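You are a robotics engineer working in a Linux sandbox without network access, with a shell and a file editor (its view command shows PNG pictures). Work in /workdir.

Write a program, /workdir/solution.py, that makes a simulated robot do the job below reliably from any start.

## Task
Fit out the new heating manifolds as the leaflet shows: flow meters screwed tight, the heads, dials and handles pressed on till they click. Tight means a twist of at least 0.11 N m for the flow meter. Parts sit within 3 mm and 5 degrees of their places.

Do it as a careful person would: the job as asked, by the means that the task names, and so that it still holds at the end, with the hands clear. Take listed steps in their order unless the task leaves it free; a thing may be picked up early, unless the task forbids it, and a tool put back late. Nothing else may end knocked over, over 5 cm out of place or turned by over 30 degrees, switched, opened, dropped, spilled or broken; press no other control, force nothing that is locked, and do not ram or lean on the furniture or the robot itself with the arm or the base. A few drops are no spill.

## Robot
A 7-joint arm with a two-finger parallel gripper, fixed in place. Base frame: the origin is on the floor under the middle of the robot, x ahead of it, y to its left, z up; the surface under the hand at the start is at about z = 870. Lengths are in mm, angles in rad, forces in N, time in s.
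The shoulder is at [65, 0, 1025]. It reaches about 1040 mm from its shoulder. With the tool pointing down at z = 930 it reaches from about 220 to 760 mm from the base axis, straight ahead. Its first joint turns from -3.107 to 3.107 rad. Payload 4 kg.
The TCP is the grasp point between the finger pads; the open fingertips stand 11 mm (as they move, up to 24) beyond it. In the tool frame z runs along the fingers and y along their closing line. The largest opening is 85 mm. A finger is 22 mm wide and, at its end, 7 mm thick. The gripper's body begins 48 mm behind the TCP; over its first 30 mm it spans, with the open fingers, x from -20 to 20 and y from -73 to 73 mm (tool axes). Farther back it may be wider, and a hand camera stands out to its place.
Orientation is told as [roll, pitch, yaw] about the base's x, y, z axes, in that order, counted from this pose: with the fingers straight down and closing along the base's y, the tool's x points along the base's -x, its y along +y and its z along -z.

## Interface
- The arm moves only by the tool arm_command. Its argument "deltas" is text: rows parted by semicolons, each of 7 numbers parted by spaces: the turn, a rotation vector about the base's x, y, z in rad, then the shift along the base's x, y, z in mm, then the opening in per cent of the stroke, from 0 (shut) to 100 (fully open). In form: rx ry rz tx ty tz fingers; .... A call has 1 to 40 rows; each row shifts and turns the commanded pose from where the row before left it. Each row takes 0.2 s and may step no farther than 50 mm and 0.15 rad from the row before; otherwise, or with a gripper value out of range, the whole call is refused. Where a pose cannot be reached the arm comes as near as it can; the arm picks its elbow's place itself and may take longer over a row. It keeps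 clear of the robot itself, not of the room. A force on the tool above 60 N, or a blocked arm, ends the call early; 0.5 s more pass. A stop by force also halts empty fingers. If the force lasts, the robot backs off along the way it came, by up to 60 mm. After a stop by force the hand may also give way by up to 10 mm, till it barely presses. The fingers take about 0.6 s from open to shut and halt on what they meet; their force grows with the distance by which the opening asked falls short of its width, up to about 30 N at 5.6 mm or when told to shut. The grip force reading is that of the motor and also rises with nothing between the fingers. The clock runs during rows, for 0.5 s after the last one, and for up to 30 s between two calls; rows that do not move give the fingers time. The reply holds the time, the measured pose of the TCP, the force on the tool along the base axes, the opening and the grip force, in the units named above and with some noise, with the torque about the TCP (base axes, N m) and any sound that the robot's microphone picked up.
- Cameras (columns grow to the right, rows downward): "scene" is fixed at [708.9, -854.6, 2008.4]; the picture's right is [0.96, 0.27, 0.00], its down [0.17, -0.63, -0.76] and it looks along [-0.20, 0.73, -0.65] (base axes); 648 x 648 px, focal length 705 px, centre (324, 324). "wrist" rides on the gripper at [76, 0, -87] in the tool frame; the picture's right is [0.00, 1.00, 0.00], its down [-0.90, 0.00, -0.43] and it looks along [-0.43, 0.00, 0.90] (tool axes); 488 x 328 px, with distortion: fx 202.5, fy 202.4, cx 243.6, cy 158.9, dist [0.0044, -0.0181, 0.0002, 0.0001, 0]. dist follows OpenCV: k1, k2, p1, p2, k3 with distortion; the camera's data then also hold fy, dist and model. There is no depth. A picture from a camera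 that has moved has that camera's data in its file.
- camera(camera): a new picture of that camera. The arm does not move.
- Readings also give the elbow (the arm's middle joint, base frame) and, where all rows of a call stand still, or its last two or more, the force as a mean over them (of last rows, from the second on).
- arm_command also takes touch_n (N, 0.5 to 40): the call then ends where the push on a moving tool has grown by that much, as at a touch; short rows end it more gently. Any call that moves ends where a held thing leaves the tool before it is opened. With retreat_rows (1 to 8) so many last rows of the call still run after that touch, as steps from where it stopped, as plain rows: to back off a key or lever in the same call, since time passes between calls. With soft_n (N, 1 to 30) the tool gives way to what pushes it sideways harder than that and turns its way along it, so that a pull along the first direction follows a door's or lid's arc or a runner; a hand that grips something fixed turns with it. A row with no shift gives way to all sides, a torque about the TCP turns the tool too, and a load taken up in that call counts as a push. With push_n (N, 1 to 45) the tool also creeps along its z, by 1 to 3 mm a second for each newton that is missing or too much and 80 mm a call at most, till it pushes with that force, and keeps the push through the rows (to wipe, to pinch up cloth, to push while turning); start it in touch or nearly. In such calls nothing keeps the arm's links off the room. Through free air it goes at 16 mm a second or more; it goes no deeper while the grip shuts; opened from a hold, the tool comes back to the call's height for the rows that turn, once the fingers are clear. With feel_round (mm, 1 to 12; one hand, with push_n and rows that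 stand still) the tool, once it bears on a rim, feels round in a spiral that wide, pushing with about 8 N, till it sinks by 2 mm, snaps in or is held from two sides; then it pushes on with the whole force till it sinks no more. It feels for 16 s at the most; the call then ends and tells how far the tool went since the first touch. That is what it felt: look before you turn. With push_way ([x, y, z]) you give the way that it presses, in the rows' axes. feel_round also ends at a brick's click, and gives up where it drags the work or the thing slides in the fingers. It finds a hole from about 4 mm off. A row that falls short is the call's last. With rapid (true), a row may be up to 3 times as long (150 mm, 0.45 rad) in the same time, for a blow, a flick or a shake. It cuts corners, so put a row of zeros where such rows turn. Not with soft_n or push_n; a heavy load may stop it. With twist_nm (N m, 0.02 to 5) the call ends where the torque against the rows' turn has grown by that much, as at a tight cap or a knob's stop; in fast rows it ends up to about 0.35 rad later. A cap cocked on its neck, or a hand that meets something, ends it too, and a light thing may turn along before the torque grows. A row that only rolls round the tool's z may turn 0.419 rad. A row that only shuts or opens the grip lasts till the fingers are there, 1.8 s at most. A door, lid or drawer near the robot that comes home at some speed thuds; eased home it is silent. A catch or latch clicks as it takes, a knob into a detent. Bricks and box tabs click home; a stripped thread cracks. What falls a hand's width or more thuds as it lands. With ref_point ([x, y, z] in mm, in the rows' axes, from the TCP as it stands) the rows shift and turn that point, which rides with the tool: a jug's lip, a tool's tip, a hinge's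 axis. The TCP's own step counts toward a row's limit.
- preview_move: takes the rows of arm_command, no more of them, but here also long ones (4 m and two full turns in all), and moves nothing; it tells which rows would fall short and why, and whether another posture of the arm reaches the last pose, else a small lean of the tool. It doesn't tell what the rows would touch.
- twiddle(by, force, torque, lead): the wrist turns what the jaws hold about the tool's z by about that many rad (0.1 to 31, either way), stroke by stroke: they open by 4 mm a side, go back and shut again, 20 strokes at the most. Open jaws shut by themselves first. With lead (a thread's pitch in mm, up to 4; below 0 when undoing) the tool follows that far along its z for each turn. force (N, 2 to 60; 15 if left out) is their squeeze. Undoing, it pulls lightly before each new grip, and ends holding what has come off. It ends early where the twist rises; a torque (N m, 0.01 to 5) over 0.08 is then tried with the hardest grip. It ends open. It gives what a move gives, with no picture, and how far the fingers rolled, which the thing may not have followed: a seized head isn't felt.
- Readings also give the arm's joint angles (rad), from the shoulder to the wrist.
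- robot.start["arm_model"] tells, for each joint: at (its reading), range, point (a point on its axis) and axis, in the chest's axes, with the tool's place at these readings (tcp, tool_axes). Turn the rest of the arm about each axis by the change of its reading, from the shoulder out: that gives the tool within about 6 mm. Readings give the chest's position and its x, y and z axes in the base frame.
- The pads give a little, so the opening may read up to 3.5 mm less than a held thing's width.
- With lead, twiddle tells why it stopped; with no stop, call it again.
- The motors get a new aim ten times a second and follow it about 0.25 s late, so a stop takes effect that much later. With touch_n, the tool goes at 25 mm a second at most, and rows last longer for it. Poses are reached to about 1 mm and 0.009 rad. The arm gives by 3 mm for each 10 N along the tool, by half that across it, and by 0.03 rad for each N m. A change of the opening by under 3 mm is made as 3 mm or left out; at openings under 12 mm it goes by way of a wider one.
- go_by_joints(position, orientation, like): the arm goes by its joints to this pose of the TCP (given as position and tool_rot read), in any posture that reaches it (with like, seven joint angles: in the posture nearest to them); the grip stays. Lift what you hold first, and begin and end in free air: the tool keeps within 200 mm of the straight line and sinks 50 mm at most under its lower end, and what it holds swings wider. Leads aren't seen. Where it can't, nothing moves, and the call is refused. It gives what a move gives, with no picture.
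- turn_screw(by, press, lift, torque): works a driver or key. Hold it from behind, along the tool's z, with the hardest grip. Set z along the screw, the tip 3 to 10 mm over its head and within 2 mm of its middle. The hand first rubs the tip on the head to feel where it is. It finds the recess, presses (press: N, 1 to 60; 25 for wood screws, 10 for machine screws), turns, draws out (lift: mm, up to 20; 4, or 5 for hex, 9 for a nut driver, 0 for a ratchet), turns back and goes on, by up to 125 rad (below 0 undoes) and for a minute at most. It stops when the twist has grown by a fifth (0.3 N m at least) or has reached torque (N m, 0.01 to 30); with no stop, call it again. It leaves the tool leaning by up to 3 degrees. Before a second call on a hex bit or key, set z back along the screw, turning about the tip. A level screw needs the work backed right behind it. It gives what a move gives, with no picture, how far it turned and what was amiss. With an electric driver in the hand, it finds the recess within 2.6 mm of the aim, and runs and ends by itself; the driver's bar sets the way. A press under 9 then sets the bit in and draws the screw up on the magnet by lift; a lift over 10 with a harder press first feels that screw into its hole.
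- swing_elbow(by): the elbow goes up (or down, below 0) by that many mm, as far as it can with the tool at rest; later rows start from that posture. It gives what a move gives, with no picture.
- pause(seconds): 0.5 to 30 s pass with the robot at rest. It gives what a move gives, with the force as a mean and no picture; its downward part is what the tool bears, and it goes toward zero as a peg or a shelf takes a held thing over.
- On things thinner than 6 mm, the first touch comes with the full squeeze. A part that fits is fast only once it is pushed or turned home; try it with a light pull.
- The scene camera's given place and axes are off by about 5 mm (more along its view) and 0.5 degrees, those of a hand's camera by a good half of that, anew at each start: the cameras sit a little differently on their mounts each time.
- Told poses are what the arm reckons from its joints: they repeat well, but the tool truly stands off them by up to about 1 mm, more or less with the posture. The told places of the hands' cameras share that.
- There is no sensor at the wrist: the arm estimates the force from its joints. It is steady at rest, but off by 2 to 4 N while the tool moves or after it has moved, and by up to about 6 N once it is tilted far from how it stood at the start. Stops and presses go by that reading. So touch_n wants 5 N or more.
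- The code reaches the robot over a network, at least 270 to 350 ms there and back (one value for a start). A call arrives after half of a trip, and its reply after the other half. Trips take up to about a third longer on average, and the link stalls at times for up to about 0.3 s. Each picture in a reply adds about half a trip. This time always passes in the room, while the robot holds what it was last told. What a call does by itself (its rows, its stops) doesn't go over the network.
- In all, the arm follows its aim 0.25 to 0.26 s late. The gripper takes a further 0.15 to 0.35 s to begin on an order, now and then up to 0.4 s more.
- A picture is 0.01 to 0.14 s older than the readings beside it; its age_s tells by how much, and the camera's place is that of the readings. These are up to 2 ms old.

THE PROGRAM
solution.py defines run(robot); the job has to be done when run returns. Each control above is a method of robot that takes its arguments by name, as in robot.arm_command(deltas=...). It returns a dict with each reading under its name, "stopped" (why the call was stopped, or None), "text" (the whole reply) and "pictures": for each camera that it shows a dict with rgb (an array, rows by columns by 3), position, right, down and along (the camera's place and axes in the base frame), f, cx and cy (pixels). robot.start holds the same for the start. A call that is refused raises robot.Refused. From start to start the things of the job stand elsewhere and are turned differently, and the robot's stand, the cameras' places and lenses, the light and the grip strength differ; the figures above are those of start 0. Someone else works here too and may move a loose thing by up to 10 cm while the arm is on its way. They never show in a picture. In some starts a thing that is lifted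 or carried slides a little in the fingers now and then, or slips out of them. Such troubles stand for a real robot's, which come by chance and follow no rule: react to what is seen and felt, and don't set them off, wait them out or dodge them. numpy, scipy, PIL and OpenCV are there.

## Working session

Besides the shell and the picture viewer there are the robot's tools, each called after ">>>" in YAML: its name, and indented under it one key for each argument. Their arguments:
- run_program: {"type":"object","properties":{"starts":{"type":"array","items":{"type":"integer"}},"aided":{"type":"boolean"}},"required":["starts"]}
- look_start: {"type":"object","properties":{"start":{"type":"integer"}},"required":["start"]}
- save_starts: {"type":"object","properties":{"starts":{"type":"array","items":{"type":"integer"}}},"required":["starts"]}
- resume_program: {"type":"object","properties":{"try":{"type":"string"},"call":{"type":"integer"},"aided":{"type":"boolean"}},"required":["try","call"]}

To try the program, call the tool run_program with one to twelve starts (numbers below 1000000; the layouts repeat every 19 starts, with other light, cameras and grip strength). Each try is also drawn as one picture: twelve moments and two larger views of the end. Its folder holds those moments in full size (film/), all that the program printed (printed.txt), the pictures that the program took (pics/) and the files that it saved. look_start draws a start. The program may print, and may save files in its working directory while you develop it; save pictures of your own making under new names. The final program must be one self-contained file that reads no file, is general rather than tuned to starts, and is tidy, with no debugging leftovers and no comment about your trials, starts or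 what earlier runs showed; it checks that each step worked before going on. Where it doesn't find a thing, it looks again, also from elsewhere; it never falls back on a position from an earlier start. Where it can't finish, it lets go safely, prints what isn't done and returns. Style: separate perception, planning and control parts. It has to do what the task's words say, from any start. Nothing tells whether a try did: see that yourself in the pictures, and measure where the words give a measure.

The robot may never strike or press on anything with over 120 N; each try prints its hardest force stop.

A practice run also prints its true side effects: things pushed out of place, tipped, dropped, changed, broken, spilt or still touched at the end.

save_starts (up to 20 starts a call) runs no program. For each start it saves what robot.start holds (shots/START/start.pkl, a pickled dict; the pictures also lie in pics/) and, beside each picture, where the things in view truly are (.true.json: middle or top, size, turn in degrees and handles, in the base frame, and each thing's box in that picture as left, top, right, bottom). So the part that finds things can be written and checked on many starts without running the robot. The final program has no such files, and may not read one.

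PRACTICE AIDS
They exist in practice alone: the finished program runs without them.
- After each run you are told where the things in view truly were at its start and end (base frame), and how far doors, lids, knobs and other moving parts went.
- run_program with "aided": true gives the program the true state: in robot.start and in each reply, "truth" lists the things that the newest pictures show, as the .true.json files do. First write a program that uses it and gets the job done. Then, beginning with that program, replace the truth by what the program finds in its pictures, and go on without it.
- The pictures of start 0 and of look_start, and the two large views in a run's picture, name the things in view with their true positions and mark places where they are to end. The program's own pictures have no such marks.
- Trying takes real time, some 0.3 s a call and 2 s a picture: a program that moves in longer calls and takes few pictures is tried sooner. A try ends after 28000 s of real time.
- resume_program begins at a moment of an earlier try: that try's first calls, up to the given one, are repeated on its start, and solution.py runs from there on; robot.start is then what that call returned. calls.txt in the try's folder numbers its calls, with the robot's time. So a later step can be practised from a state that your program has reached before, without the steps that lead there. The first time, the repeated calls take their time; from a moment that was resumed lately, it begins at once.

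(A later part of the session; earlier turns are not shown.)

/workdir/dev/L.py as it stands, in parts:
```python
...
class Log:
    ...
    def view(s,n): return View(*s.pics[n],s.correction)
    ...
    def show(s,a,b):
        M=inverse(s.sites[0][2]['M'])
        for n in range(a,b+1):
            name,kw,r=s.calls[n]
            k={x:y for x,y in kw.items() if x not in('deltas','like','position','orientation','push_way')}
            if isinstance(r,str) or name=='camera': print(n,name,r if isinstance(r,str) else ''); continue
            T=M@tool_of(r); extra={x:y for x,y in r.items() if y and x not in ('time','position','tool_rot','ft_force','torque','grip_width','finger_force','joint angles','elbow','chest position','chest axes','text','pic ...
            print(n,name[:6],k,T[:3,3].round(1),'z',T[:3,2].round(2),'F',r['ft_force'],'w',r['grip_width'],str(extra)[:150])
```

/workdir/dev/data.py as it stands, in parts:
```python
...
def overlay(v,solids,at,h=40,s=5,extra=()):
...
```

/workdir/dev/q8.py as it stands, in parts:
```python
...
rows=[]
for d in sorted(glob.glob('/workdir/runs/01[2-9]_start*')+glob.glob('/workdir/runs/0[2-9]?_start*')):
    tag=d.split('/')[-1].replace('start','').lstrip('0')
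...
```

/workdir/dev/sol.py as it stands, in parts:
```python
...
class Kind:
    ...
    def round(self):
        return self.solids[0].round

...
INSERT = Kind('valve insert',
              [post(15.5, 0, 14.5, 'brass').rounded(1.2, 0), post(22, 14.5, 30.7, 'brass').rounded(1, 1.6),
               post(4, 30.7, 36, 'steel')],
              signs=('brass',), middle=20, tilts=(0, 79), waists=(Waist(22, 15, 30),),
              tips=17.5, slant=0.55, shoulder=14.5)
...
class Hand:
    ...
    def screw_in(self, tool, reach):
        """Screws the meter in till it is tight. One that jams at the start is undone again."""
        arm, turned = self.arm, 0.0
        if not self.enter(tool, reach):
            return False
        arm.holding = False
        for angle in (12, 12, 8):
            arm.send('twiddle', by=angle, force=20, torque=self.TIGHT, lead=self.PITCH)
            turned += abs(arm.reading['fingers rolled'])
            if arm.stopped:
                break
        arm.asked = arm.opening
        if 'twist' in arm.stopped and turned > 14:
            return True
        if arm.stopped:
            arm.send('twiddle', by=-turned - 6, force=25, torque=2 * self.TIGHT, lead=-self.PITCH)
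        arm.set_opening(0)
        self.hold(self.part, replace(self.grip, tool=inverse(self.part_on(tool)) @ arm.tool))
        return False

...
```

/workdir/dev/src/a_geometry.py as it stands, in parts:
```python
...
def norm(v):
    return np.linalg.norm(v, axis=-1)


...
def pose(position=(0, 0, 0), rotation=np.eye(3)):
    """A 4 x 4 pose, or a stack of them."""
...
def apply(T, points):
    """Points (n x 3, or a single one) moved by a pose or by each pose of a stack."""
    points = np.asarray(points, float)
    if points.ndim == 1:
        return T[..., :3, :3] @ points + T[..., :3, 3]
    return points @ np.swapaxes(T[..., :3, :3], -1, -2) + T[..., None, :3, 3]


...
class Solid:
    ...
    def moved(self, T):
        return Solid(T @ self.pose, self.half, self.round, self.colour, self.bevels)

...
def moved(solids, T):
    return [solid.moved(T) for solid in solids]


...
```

```bash
cd /workdir/dev; export OMP_NUM_THREADS=1; cat > w1.py <<'E'
from L import *
np.set_printoptions(suppress=True,linewidth=200)
rows=[]
for d in sorted(glob.glob('/workdir/runs/01[79]_start*')+glob.glob('/workdir/runs/0[2-9]?_start*')):
    tag=d.split('/')[-1].replace('start','').lstrip('0')
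    try: L=Log(tag)
    except Exception: continue
    for n,(name,kw,r) in L.calls.items():
        if name=='twiddle' and not isinstance(r,str) and L.calls[n-1][0]!='twiddle':
            a=L.calls[n-1][2]; out=[]; m=n
            while L.calls[m][0]=='twiddle':
                r=L.calls[m][2]; out.append((r['position'][2]-a['position'][2],norm(np.subtract(r['position'],a['position'])[:2]),r['fingers rolled'],r['joint angles'][2],r['joint angles'][6],r['strokes'])); m+=1
            rows.append((tag,n,a['joint angles'],out,r['stopped']))
pickle.dump(rows,open('tw.pkl','wb'))
for tag,n,q,out,st in rows:
    if abs(out[0][0]+2.9)>1.0 or abs(out[1][0]+4.5)>1.2 or len(out)!=2: print(tag,n,'q3 %.2f q7 %.2f'%(q[2],q[6]),np.round(out,1).tolist(),(st or '')[:20])
A=np.array([[*o[0],*o[1]] for _,_,_,o,_ in rows]); print(len(A)); print(np.percentile(A,[0,10,50,90,100],axis=0).round(1))
E
python w1.py; python - <<'E'
from L import *
np.set_printoptions(suppress=True,linewidth=200)
L=Log('19_8'); L.show(170,184)
ims=[]
for n,kw,r in L.inhand:
    if 170<n<184:
        v=L.view(n); ims.append(overlay(v,moved(INSERT.solids,r['S']),apply(r['S'],INSERT.pivot),h=80,s=3,extra=moved(INSERT.solids,r['T'])))
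site=L.site(184); ims.append(overlay(L.view(184),moved(INSERT.solids,site.seats[1].pose),site.seats[1].pose[:3,3],h=120,s=2))
site=L.site(161); ims.append(overlay(L.view(161),moved(INSERT.solids,site.seats[0].pose),site.seats[0].pose[:3,3],h=120,s=2))
cv2.imwrite('/workdir/dev/a.png',np.hstack(ims))
E
```

```text
17_0 1054 q3 -0.02 q7 -1.12 [[-2.4, 0.9, 12.0, -0.1, -0.6, 6.0], [-2.4, 1.8, 6.8, -0.1, -0.3, 5.0]] the twist at the wri
17_1 417 q3 -0.00 q7 0.46 [[-2.5, 1.5, 12.0, 0.8, -1.8, 5.0], [-3.0, 0.9, 6.7, 0.7, -1.5, 5.0]] the twist at the wri
17_1 465 q3 -0.03 q7 1.86 [[-2.0, 0.8, 12.0, 0.4, -0.5, 5.0], [-2.6, 0.5, 6.8, 0.4, -0.2, 5.0]] the twist at the wri
17_1 518 q3 -0.02 q7 1.97 [[-1.7, 0.2, 12.0, 0.4, -0.4, 5.0], [-2.3, 0.1, 6.5, 0.7, -1.0, 5.0]] the twist at the wri
17_1 570 q3 -0.03 q7 -1.34 [[-0.2, 1.0, 12.0, 0.4, -0.6, 6.0], [-1.4, 0.4, 6.6, 0.3, -0.2, 5.0]] the twist at the wri
17_10 486 q3 -0.04 q7 2.24 [[-1.9, 0.4, 12.0, -0.1, -0.3, 5.0], [-2.8, 0.9, 6.5, -0.1, -0.0, 5.0]] the twist at the wri
17_10 538 q3 0.10 q7 -2.31 [[-2.3, 0.6, 12.0, -0.0, -1.8, 5.0], [-3.0, 0.3, 6.5, -0.1, -1.4, 4.0]] the twist at the wri
17_11 484 q3 -0.08 q7 1.89 [[-2.3, 0.7, 12.0, 0.1, -0.6, 5.0], [-3.2, 0.6, 6.8, -0.0, -0.3, 5.0]] the twist at the wri
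17_11 535 q3 0.15 q7 -1.59 [[-1.8, 0.6, 12.0, 0.1, -1.0, 5.0], [-3.9, 0.9, 6.5, 0.0, -0.8, 5.0]] the twist at the wri
17_12 562 q3 0.02 q7 -1.84 [[-1.8, 0.4, 12.0, 0.0, -1.3, 5.0], [-3.0, 1.0, 6.7, 0.0, -0.9, 5.0]] the twist at the wri
17_12 615 q3 -0.06 q7 1.39 [[-1.9, 0.6, 12.0, 0.7, -0.9, 5.0], [-2.9, 0.6, 6.6, 0.8, -0.5, 5.0]] the twist at the wri
17_12 689 q3 -0.04 q7 1.50 [[-1.2, 0.9, 12.0, 0.8, -0.8, 5.0], [-2.6, 0.7, 6.6, 0.6, -0.4, 5.0]] the twist at the wri
17_12 808 q3 0.02 q7 1.66 [[-1.9, 0.6, 12.0, 0.7, -0.7, 5.0], [-2.2, 1.0, 6.8, 0.7, -0.4, 5.0]] the twist at the wri
17_14 504 q3 -0.02 q7 1.39 [[-2.1, 0.4, 12.0, 0.1, -1.2, 5.0], [-2.5, 1.0, 6.7, 0.0, -0.8, 5.0]] the twist at the wri
17_14 631 q3 0.01 q7 1.69 [[-2.1, 0.6, 12.0, 0.2, -0.9, 5.0], [-3.1, 0.4, 6.6, 0.1, -0.4, 5.0]] the twist at the wri
17_17 538 q3 0.02 q7 -1.34 [[-0.7, 0.8, 12.0, 0.1, -0.7, 6.0], [-1.6, 0.8, 6.8, 0.1, -0.4, 5.0]] the twist at the wri
17_17 561 q3 0.04 q7 -1.22 [[-1.0, 0.5, 12.0, 1.5, -3.1, 5.0], [-2.1, 0.8, 6.5, 0.8, -1.1, 5.0]] the twist at the wri
17_17 678 q3 0.04 q7 2.14 [[-1.3, 0.7, 12.0, 0.4, -0.3, 5.0], [-2.8, 1.0, 6.7, 0.7, -0.8, 5.0]] the twist at the wri
17_5 613 q3 0.04 q7 -1.84 [[-2.3, 0.5, 12.0, 0.1, -1.3, 5.0], [-3.1, 0.4, 6.8, 0.0, -0.9, 5.0]] the twist at the wri
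17_5 678 q3 0.02 q7 -1.73 [[-1.7, 0.5, 12.0, 0.0, -1.2, 5.0], [-2.4, 0.9, 6.5, 0.0, -0.8, 5.0]] the twist at the wri
17_5 728 q3 -0.02 q7 1.53 [[-1.5, 1.4, 12.0, 0.8, -0.8, 5.0], [-2.8, 0.1, 6.6, 0.6, -0.5, 5.0]] the twist at the wri
19_10 701 q3 0.15 q7 -2.22 [[5.5, 1.0, 9.8, -0.1, 0.5, 4.0], [15.4, 3.3, -14.7, -0.0, 2.6, 6.0]] it has come off its 
19_10 845 q3 0.05 q7 1.53 [[-2.0, 1.4, 12.0, 0.0, -1.1, 5.0], [-2.7, 0.7, 6.7, 0.0, -0.7, 5.0]] the twist at the wri
19_10 894 q3 0.03 q7 -1.94 [[-2.1, 0.6, 12.0, 0.1, -1.4, 5.0], [-2.8, 0.5, 6.8, 0.1, -1.0, 4.0]] the twist at the wri
19_12 603 q3 0.02 q7 -1.85 [[-1.7, 0.3, 12.0, 0.0, -1.3, 5.0], [-3.1, 0.3, 6.7, 0.0, -1.0, 5.0]] the twist at the wri
19_12 654 q3 0.04 q7 -1.73 [[-0.8, 0.8, 12.0, 0.1, -1.2, 5.0], [-1.6, 1.1, 6.5, 0.0, -0.8, 5.0]] the twist at the wri
19_17 483 q3 0.00 q7 1.80 [[-2.3, 0.8, 12.0, 0.5, -0.6, 5.0], [-3.2, 0.7, 6.5, 0.9, -1.1, 5.0]] the twist at the wri
19_17 508 q3 -0.01 q7 1.90 [[-2.1, 0.8, 12.0, 0.4, -0.5, 5.0], [-2.6, 0.4, 6.6, 0.8, -1.1, 5.0]] the twist at the wri
19_17 582 q3 0.05 q7 -1.10 [[-1.8, 0.4, 12.0, 1.3, -3.1, 5.0], [-3.2, 0.6, 6.7, 0.8, -0.9, 5.0]] the twist at the wri
19_17 692 q3 0.02 q7 2.13 [[-1.4, 0.2, 12.0, 0.4, -0.3, 5.0], [-2.0, 0.2, 6.7, 0.7, -0.8, 5.0]] the twist at the wri
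19_6 400 q3 -0.01 q7 -0.98 [[-2.2, 0.4, 12.0, 0.2, -0.3, 6.0], [-3.0, 0.5, 6.9, 0.8, -0.8, 5.0]] the twist at the wri
19_6 448 q3 -0.00 q7 -0.86 [[-1.9, 0.5, 12.0, 1.3, -2.8, 5.0], [-2.7, 0.4, 6.9, 0.7, -0.8, 5.0]] the twist at the wri
19_6 522 q3 0.02 q7 1.89 [[-2.1, 0.9, 12.0, 0.6, -0.5, 5.0], [-2.9, 0.8, 6.6, 0.9, -1.1, 5.0]] the twist at the wri
19_7 467 q3 -0.05 q7 1.42 [[-2.8, 1.6, 12.0, 2.0, -0.0, 5.0], [-7.4, 1.3, 6.6, 1.9, 0.4, 5.0]] the twist at the wri
19_7 515 q3 0.02 q7 1.57 [[-1.0, 0.9, 12.0, 0.7, -0.8, 5.0], [-0.7, 0.7, 6.6, 0.6, -0.4, 5.0]] the twist at the wri
19_7 568 q3 -0.03 q7 1.67 [[-0.8, 0.2, 12.0, 0.6, -0.7, 5.0], [-0.8, 0.5, 6.8, 0.6, -0.4, 5.0]] the twist at the wri
19_7 624 q3 -0.05 q7 1.78 [[-1.6, 2.1, 12.0, 0.5, -0.6, 5.0], [-1.6, 2.5, 6.5, 0.9, -1.2, 5.0]] the twist at the wri
19_8 494 q3 0.01 q7 -1.60 [[-1.4, 0.2, 12.0, 0.1, -1.0, 5.0], [-3.2, 0.8, 6.6, 0.1, -0.8, 5.0]] the twist at the wri
19_8 565 q3 -0.03 q7 1.63 [[-1.1, 1.0, 12.0, 0.7, -0.7, 5.0], [-1.1, 0.9, 6.8, 0.7, -0.4, 5.0]] the twist at the wri
19_8 617 q3 0.06 q7 -1.33 [[-1.5, 1.2, 12.0, 0.1, -0.7, 6.0], [-2.6, 1.0, 6.8, 0.1, -0.4, 5.0]] the twist at the wri
19_8 665 q3 0.04 q7 -1.21 [[0.5, 0.6, 12.0, 1.5, -3.1, 5.0], [5.9, 1.3, 6.3, 0.7, -0.4, 3.0], [10.1, 0.4, -16.1, -0.2, 2.8, 6.0]] 
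64
[[ -3.4   0.1   9.8  -0.3  -3.1   4.   -7.4   0.1 -14.7  -0.3  -2.5   3. ]
 [ -2.9   0.3  12.   -0.1  -1.8   5.   -4.3   0.3   6.5  -0.1  -1.1   4. ]
 [ -2.1   0.7  12.    0.1  -0.9   5.   -3.    0.8   6.6   0.1  -0.7   5. ]
 [ -1.    1.4  12.    0.8  -0.4   5.7  -1.6   1.6   6.8   0.8  -0.3   5. ]
 [  5.5   2.4  12.    2.    0.5   6.   15.4   3.3   6.9   1.9   2.6   6. ]]
170 arm_co {'touch_n': 8.0} [149.5  66.6  40.8] z [-0.01  0.   -1.  ] F [0.2, 1.3, 2.1] w 38.0 {"joints allow a turn about the tool's z of": [5.76, -1.396]}
171 arm_co {} [149.5  66.8  41.6] z [-0.01  0.   -1.  ] F [0.2, 1.1, 2.6] w 22.4 {"joints allow a turn about the tool's z of": [5.76, -1.396]}
172 arm_co {'touch_n': 18} [149.9  66.9  87.1] z [-0.01  0.   -1.  ] F [-0.5, 1.5, -0.8] w 22.4 {"joints allow a turn about the tool's z of": [5.76, -1.222]}
173 arm_co {} [149.8  67.2 146.6] z [-0.01  0.   -1.  ] F [-0.6, 1.0, -0.6] w 22.4 {"joints allow a turn about the tool's z of": [5.585, -1.047]}
174 go_by_ {} [133.2   9.3 154.7] z [-0.  0. -1.] F [0.5, 0.7, 1.1] w 22.4 {}
175 go_by_ {} [109.  -42.7 161. ] z [-0.01 -0.   -1.  ] F [1.5, 1.4, -0.5] w 22.4 {}
176 go_by_ {} [ 78.7 -90.8 165.1] z [-0.  0. -1.] F [-0.4, 1.1, 1.1] w 22.4 {}
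177 go_by_ {} [  41.7 -132.9  166.1] z [ 0. -0. -1.] F [0.3, 0.3, 0.7] w 22.4 {}
178 arm_co {} [  42.1 -133.1  136.5] z [ 0.  0. -1.] F [-1.1, 1.6, 0.4] w 22.4 {"joints allow a turn about the tool's z of": [1.222, -5.934]}
179 camera 
180 arm_co {} [  39.5 -137.8  138.9] z [-0.07 -0.12 -0.99] F [0.9, 1.6, 0.3] w 22.4 {"joints allow a turn about the tool's z of": [1.92, -5.934]}
181 arm_co {'touch_n': 7.0} [  39.4 -137.9  118.8] z [-0.07 -0.12 -0.99] F [0.4, 0.7, 4.3] w 22.4 {'stopped': "stopped in row 10: the force on the tool changed by as much as was asked; the commanded pose now lies on the row's line, as far along as 
182 arm_co {} [  39.5 -137.9  118.8] z [-0.07 -0.12 -0.99] F [0.7, 0.6, 3.7] w 32.0 {"joints allow a turn about the tool's z of": [2.094, -5.934]}
183 arm_co {} [  41.8 -131.6  163.4] z [-0.07 -0.12 -0.99] F [1.1, 0.7, -0.6] w 32.0 {"joints allow a turn about the tool's z of": [1.92, -5.934]}
184 camera 
```

View /workdir/dev/a.png

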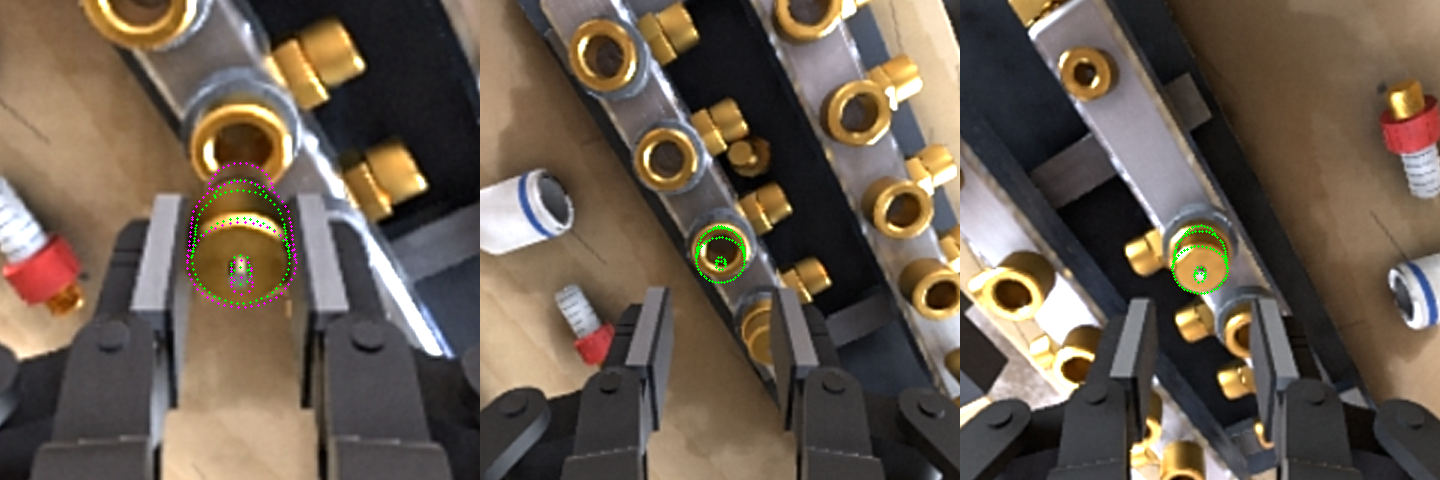

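```bash
cd /workdir; wc -l dev/src/*.py; cat dev/tr.sh
```

```text
   293 dev/src/a_geometry.py
   274 dev/src/b_models.py
   177 dev/src/c_view.py
   276 dev/src/d_site.py
   347 dev/src/e_parts.py
   220 dev/src/g_motion.py
   411 dev/src/h_grasp.py
   168 dev/src/j_arm.py
   484 dev/src/k_skills.py
  2650 total
#!/bin/bash
# usage: tr.sh dir [width]
cut -c1-${2:-150} $1/trace.txt | grep -B1 "TROUBLE\|MOVED\|FELT\|ROUND\|SEARCH\|PUT\|REPLAN\|False\|NONE\|SHOVE\|THUMB\|CRASH\|END" | grep -v "^--"
```

```bash
cd /workdir/dev; cat src/k_skills.py
```

```text
# =============================================================================
# Control: looking round, taking, setting down and fastening
# =============================================================================

class Lookout:
    """Moves the hand's camera about and keeps the site up to date."""

    # Target in the manifolds' frame, distance, the camera's side, and the picture's upward way.
    MANIFOLD_VIEWS = [((0, -170, 60), 190, Z, -Y), ((0, -110, 60), 200, Z + 0.6 * X, Y),
                      ((0, 20, 50), 190, Z, X), ((0, 210, 20), 210, Z + 0.5 * X, -Y),
                      ((0, 230, 20), 220, Z, Y)]
    SEAT_VIEWS = [((0, y, 90), 190, Z + 0.7 * side * X, -side * X)
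                  for y, side in ((30, -1), (-150, -1), (-150, 1), (30, 1))]

    def __init__(self, pilot, site):
        self.pilot, self.arm, self.site = pilot, pilot.arm, site
        self.sweeps = 0

    def views_of(self, frame_pose, outlooks):
        axes = frame_pose[:3, :3]
        views = [self.pilot.view(apply(frame_pose, target), distance, axes @ side, axes @ upward)
                 for target, distance, side, upward in outlooks]
        return [view for view in views if view]

    def find_manifolds(self):
        """Finds the manifolds from afar and makes sure of them from above. Returns that picture."""
        site, shoulder = self.site, self.pilot.kinematics.shoulder
        for _ in range(2):
            for _, guess in spot_manifold([self.arm.look_from_afar()]):
                if guess[:3, 0] @ (guess[:3, 3] - shoulder) > 0:
                    site.place(guess)
                    views = self.views_of(guess, [((0, -100, 40), 300, Z, X)])
                    if views and self.settle(views, manifold_landmarks(), guess, 60)[0] > 7:
                        return views
        raise Trouble('the manifolds were not found')

    @staticmethod
    def settle(views, landmarks, guess, span):
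        yaws = yaw_of(guess) + np.arange(-8, 9) * 0.025
        return search_layers(views, landmarks, guess[:2, 3], span, yaws, 2)[0]

    def measure_fixtures(self):
        """Finds the manifolds and the block, and how the camera sits. Returns the pictures."""
        site, views = self.site, self.find_manifolds()
        site.place(self.settle(views, manifold_landmarks(), site.manifold, 60)[1])
        for aside in (0, 25, -25):
            views += self.views_of(site.manifold @ pose((aside, aside, 0)), self.MANIFOLD_VIEWS)
            manifold = self.settle(views, manifold_landmarks(), site.manifold, 20)[1]
            block = self.settle(views, block_landmarks(), manifold @ pose((0, 165, 0)), 110)[1]
            places, correction, counts = calibrate(views, [manifold, block], [MANIFOLD_RINGS, BLOCK_RINGS])
            if min(counts) >= 8:
                site.place(places[0])
                site.block, self.arm.correction = places[1], correction
                return views
        raise Trouble('the manifolds and the block could not be measured')

    def set_up(self):
        """Measures the manifolds, the block and the bench, and finds the parts."""
        site, views = self.site, self.measure_fixtures()
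        for view in views:
            view.layers.clear()
        views += self.sweep()
        site.bench = find_bench(views, site.manifold)
        site.knobs, site.clutter = find_knobs(views, site.bench), find_clutter(views, site)
        review(views, site)
        site.bare = find_bare(views, site)

    def sweep(self):
        """Pictures along the bench, in turn over its front and its back; anew from other places."""
        self.sweeps += 1
        ends = 550 + 50 * (self.sweeps // 2 % 3)
        return self.views_of(self.site.bench, [
            (((40, 280)[(i + self.sweeps) % 2], y, 0), 280, Z, Y * np.sign(y))
            for i, y in enumerate(np.linspace(ends, -ends, 10))])

    def search(self, kind):
        """Looks for a missing part into the nooks of the manifolds, and then all along the bench."""
        aside = Z + 0.25 * heading(2.4 * self.sweeps)
        nooks = [((0, y, 30), 210, aside, X) for y in (-240, -140, -40, 70)]
        review(self.views_of(self.site.manifold, nooks), self.site)
        if kind in self.site.missing():
            review(self.sweep(), self.site)

    def look_round(self, point, kind):
        """Looks for a part that has gone astray near a point, from one side after another."""
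        spot, views = point * (1, 1, 0) + Z * (self.site.floor(point) + 20), []
        for distance, lean in ((220, 0 * X), (260, 0.4 * Y), (260, -0.4 * Y), (300, -0.3 * X)):
            view = self.pilot.view(spot, distance, Z + self.site.manifold[:3, :3] @ lean)
            if view:
                views.append(view)
                review(views, self.site)
            if kind not in self.site.missing():
                return

    def inspect(self, part):
        """Looks closely at a part, from two sides if it is not as it seemed. Returns the pictures."""
        known, side, views = replace(part), Z, []
        for _ in range(2):
            view = self.pilot.view(known.middle, 165, side, blockers=self.site.scenery([part]))
            if view is None:
                break
            views.append(view)
            review(views, self.site, part)
            if part in self.site.parts and part.near(known) and not part.setbacks:
                break
            side = Z + 0.6 * unit(np.cross(Z, view.eye - known.middle + X))
        return views

    def check_seats(self, seats, views):
        """Gives up the seats on which the pictures show no part."""
        for seat in seats:
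            covered = any(other.base is seat and other.part for other in self.site.seats)
            if seat.part and not covered and not seated(seat, views, self.site):
                self.site.vacate(seat)

    def check_all_seats(self):
        self.check_seats(self.site.seats, self.views_of(self.site.manifold, self.SEAT_VIEWS))


class Hand:
    """Takes parts, sets them down and fastens them."""

    TOUCH = 7.0
    TIGHT = 0.25        # N m
    PITCH = 1.5

    def __init__(self, pilot, planner, site):
        self.pilot, self.arm, self.planner, self.site = pilot, pilot.arm, planner, site
        self.part = self.grip = None

    def hold(self, part, grip):
        """Notes what is in the fingers, and how."""
        self.part, self.grip = part, grip
        self.arm.holding = part is not None
        self.pilot.cargo = part and grip.cargo(part.kind)

    @property
    def attitude(self):
        """The pose of the held part."""
        return self.arm.tool @ inverse(self.grip.tool)

    def reach_for(self, part, pick, views):
        """Brings the open fingers round a part. Returns the pose aimed at, and the one to back off to."""
        arm, planned = self.arm, part.pose
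        self.pilot.approach(pick.posture, pick.path, pick.opening)
        view = arm.look()
        seen = track(part, views + [view], self.site)
        if seen is None:
            review([view], self.site)
            raise Trouble(f'the {part.kind.name} is not where it was')
        part.pose = seen
        near, tool = self.planner.adjusted(part, pick, seen @ inverse(planned))
        if tool is None:
            raise Trouble('the way in is not clear')
        arm.glide(near)
        if self.creep(tool, 5, self.TOUCH + 1) > 4:
            part.shunned.append(tool)
            arm.glide(near, step=10)
            raise Trouble('the fingers met something')
        if arm.stopped:
            arm.shift(unit((near - tool)[:3, 3]) * 1.5)
        return seen @ inverse(planned) @ pick.path[2], near

    def take(self, part, pick, views):
        """Picks a part up."""
        arm = self.arm
        aim, near = self.reach_for(part, pick, views)
        arm.set_opening(0)
        gripped = arm.tool
        if abs(arm.opening - pick.grip.width) < 4:
            offset = apply(inverse(aim), gripped[:3, 3]) * (1, 0, 1)
            self.site.parts.remove(part)
            self.hold(part, replace(pick.grip, tool=pick.grip.tool @ pose(offset)))
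            if self.creep(shifted(gripped, pick.way_out * self.planner.STANDOFF), 5, 18) < 12:
                return
            self.creep(gripped, 5, 18)
            self.site.parts.append(part)
            self.hold(None, None)
        part.shunned.append(aim)
        arm.set_opening(pick.opening)
        arm.glide(near, step=10)
        raise Trouble(f'the {part.kind.name} could not be lifted')

    def shove(self, part, shove):
        """Pushes a part along with the shut fingertips."""
        arm, way = self.arm, unit(shove.shift)
        self.pilot.approach(shove.posture, shove.path, 0)
        if self.creep(shove.path[2], 4, self.TOUCH) < 3:
            left = self.creep(shifted(arm.tool, shove.shift + self.planner.RUN_UP * way), 4, 10)
            part.pose = shifted(part.pose, way * max(norm(shove.shift) - left, 0))
            arm.shift(-3 * way)
        arm.shift((shove.path[1] - shove.path[2])[:3, 3], step=10)

    def creep(self, tool, step, touch):
        """Goes toward a pose until something pushes back. Returns how much of the way is left."""
        self.arm.glide(tool, step=step, touch_n=touch)
        return norm((tool - self.arm.tool)[:3, 3])

    def check_hold(self):
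        """Looks how the part sits in the fingers now."""
        arm, kind = self.arm, self.part.kind
        if abs(arm.opening - self.grip.width) > 4.5:
            raise Trouble(f'the {kind.name} has twisted in the fingers')
        expected = self.attitude
        seen, _ = fit_in_hand(kind, expected, arm.look(), self.site)
        if seen is not expected:
            self.hold(self.part, replace(self.grip, tool=inverse(seen) @ arm.tool))

    def carry(self, landing, seat):
        """Brings the held part close by where it is to go, which may change on the way."""
        for _ in range(3):
            self.pilot.approach(landing.posture, landing.path)
            before = self.grip
            self.check_hold()
            if self.planner.still_lands(self.part, self.grip, before, landing):
                return landing
            landing = self.replan(seat)
        raise Trouble(f'the {self.part.kind.name} keeps shifting in the fingers')

    def replan(self, seat):
        rests = self.planner.rests(self.part, seat, self.attitude)
        landing = self.planner.landing(self.part, self.grip, rests, 60.0)
        if landing is None:
            raise Trouble(f'no place for the {self.part.kind.name}')
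        return landing

    def lower(self, tool):
        """Lowers the tool gently to a pose, or a little beyond. Returns how far short it touched."""
        self.arm.glide(shifted(tool, Z * max(self.short_of(tool), 25)))
        for _ in range(3):
            before = self.short_of(tool)
            self.creep(shifted(tool, -Z * 4), 2.5, self.TOUCH)
            if self.short_of(tool) < 17 or before - self.short_of(tool) < 2:
                break
        return self.short_of(tool)

    def ease_off(self):
        """Takes the load off the tool after a push."""
        self.arm.shift(Z * 0.35 * max(self.arm.force[2], 0))

    def short_of(self, tool):
        return self.arm.tool[2, 3] - tool[2, 3]

    def feel_in(self, force, reach=4):
        self.arm.hold(5, push_n=force, push_way=[0, 0, -1], feel_round=reach)

    def let_go(self, place):
        """Opens the fingers and draws them off the part, which is left in this pose."""
        arm, part, width = self.arm, self.part, max(self.grip.width, self.arm.opening)
        part.pose = place
        self.site.parts.append(part)
        self.hold(None, None)
        if arm.asked == 0:
            arm.set_opening(width + self.planner.RELEASE)
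        arm.shift(self.planner.way_off(part, arm.tool, arm.asked), step=10)

    def set_down(self, landing):
        """Leaves the held part on the bench or in the block."""
        tool = landing.pose @ self.grip.tool
        if self.lower(tool) > 6 and landing.manner == 'hole':
            self.feel_in(10, 6)
        self.let_go(shifted(landing.pose, Z * self.short_of(tool)) if self.short_of(tool) > 6 else landing.pose)

    def put_aside(self):
        """Gets rid of the held part in a safe way, however it sits in the fingers."""
        try:
            landing = self.replan(None)
            self.pilot.approach(landing.posture, landing.path)
            self.set_down(landing)
        except Slip:
            raise
        except Trouble:
            if self.part:
                drop = self.arm.tool[2, 3] - BENCH_LEVEL
                self.creep(shifted(self.arm.tool, -Z * drop), 5, self.TOUCH)
                self.let_go(self.attitude)

    def fit(self, landing):
        """Puts the held part on its seat, lets it go and leaves it fast."""
        part = self.part
        start = {INSERT: self.enter, METER: self.screw_in}.get(part.kind, self.press_on)
        for reach in (4, 8):
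            tool = landing.pose @ self.grip.tool
            self.arm.sounds = ''
            if start(tool, reach):
                self.let_go(landing.pose)
                if start == self.press_on and not self.arm.clicked:
                    self.press_home(part)
                return
            self.ease_off()
            self.creep(shifted(self.arm.tool, Z * (35 - self.short_of(tool))), 2.5, 20)
            before = self.grip
            self.check_hold()
            if not self.planner.still_lands(part, self.grip, before, landing):
                break
        raise Miss(f'the {part.kind.name} did not go on')

    def enter(self, tool, reach, force=10):
        """Lowers the part on to its seat, feeling for the way in if need be. Tells if it got in."""
        kind = self.part.kind
        halfway, touch = (kind.proud + kind.rim) / 2, self.lower(tool)
        if touch > halfway:
            self.feel_in(force, reach)
        return self.short_of(tool) <= max(halfway, touch - 0.7 * (kind.rim - kind.proud))

    def press(self, force):
        self.arm.hold(8, push_n=force, push_way=[0, 0, -1])
        self.ease_off()

    def press_on(self, tool, reach):
        """Presses the part on as hard as the grip bears. Tells if it has at least got in."""
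        entered = self.enter(tool, reach, 20)
        if not self.arm.clicked:
            self.press(26)
        return entered or self.arm.clicked

    def press_home(self, part):
        """Presses harder, with the shut fingertips, on a part that has not clicked yet."""
        arm = self.arm
        top = apply(part.pose, Z * (part.kind.hull[:, 2].max() + fingertip(0)))
        tool = pose(top, frame(-Z, arm.tool[:3, 0]))
        arm.glide(shifted(tool, Z * 30))
        arm.set_opening(0)
        self.lower(tool)
        self.press(40)
        arm.shift(Z * 30)
        arm.set_opening(50)
        if not arm.clicked:
            raise Miss(f'the {part.kind.name} did not click')

    def screw_in(self, tool, reach):
        """Screws the meter in till it is tight. One that jams at the start is undone again."""
        arm, turned = self.arm, 0.0
        if not self.enter(tool, reach):
            return False
        arm.holding = False
        for angle in (12, 12, 8):
            arm.send('twiddle', by=angle, force=20, torque=self.TIGHT, lead=self.PITCH)
            turned += abs(arm.reading['fingers rolled'])
            if arm.stopped:
                break
        arm.asked = arm.opening
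        if 'twist' in arm.stopped and turned > 14:
            return True
        if arm.stopped:
            arm.send('twiddle', by=-turned - 6, force=25, torque=2 * self.TIGHT, lead=-self.PITCH)
        arm.set_opening(0)
        self.hold(self.part, replace(self.grip, tool=inverse(self.part_on(tool)) @ arm.tool))
        return False

    def part_on(self, tool):
        """The pose of the part as it rests loosely on the seat for which the tool has this pose."""
        seat = shifted(tool @ inverse(self.grip.tool), Z * self.part.kind.proud)
        return pose(seat[:3, 3], self.attitude[:3, :3])


# =============================================================================
# The job
# =============================================================================

class Job:
    """Takes the steps of the leaflet in their order, and deals with what goes wrong."""

    TRIES = 18      # picks for one seat
    AWKWARD = 16    # the cost of a pick from which on a part had better be pushed into the open

    def __init__(self, robot):
        self.arm, self.site = Arm(robot), Site()
        kinematics = Kinematics(robot.start)
        router = Router(kinematics, self.site)
        self.planner = Planner(kinematics, self.site, router)
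        self.pilot = Pilot(self.arm, router)
        self.lookout = Lookout(self.pilot, self.site)
        self.hand = Hand(self.pilot, self.planner, self.site)

    def advance(self, part, seat):
        """Takes a part one step nearer to its seat or, with none, to a handier place."""
        views = self.lookout.inspect(part)
        if part not in self.site.parts:
            raise Trouble(f'the {part.kind.name} is not where it was')
        pick = self.planner.pick(part, seat)
        if pick is None or (pick.cost > self.AWKWARD and part.setbacks < 3):
            if not part.setbacks:
                raise Trouble(f'the {part.kind.name} is hard to get at; others go first')
            shove = self.planner.shove(part, pick.cost - 2 if pick else np.inf)
            if shove:
                part.setbacks += 1
                self.hand.shove(part, shove)
                return
        if pick is None:
            raise Trouble(f'no grip on the {part.kind.name}')
        self.hand.take(part, pick, views)
        landing = self.hand.carry(pick.landing, seat)
        if landing.manner == 'fit':
            self.hand.fit(landing)
            self.site.fill(seat, part)
            self.lookout.check_seats([seat], [self.arm.look()])
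        else:
            self.hand.set_down(landing)

    def attempt(self, part, seat):
        try:
            self.advance(part, seat)
        except Trouble:
            part.setbacks += 1
            self.recover(part)

    def recover(self, part):
        """Frees the hand after a step went wrong, and finds out where the part has got to."""
        if self.arm.holding:
            with suppress(Trouble):
                self.hand.put_aside()
        spot = self.arm.tool[:3, 3] if self.hand.part else part.middle
        self.hand.hold(None, None)
        with suppress(Trouble):
            self.pilot.rise()
            if part.kind in self.site.missing():
                self.arm.set_opening(STROKE)
                self.arm.send('pause', seconds=2)
                self.lookout.look_round(spot, part.kind)

    def hemmed_in(self, part):
        """Whether a part will be hard to get at once the manifolds are partly fitted."""
        distance = PLATE.moved(self.site.manifold).distance(part.middle * (1, 1, 0) + Z * BENCH_LEVEL)
        return part.kind is not INSERT and distance < (45 if part.tilt > 0.3 else 5)

    def make_room(self):
        for _ in range(self.TRIES):
            parts = [part for part in self.site.loose if self.hemmed_in(part) and part.setbacks < 6]
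            if parts:
                self.attempt(min(parts, key=lambda part: part.setbacks), None)

    def fill(self, seat):
        searches = 0
        for _ in range(self.TRIES):
            parts = [part for part in self.site.loose if part.kind is seat.kind]
            if not seat.vacant or (not parts and searches == 3):
                return
            if parts:
                part = min(parts, key=lambda part: part.setbacks / 2 + 2 * (part.tilt > 0.3) - part.merit)
                self.attempt(part, seat)
            else:
                searches += 1
                self.lookout.search(seat.kind)

    def work(self):
        self.lookout.set_up()
        self.make_room()
        for _ in range(2):
            for seat in self.site.seats:
                self.fill(seat)
            self.lookout.check_all_seats()
            if not self.undone():
                return

    def undone(self):
        seats = self.site.seats or seats_on(np.eye(4))
        return [seat.kind.name for seat in seats if seat.part is None]

    def stand_back(self):
        """Leaves the hand empty, open and well clear of the work."""
        if self.arm.holding:
            with suppress(Trouble):
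                self.hand.put_aside()
        self.hand.hold(None, None)
        if self.site.bench is not None:
            with suppress(Trouble):
                self.pilot.rise()
                self.arm.shift(Z * 40, touch_n=15)
                self.arm.set_opening(STROKE)


def run(robot):
    job = Job(robot)
    try:
        job.work()
    except Trouble as trouble:
        print(f'Stopped: {trouble}.')
    finally:
        job.stand_back()
        undone = job.undone()
        print('Not fitted: ' + ', '.join(undone) + '.' if undone else 'All parts are fitted.')
```

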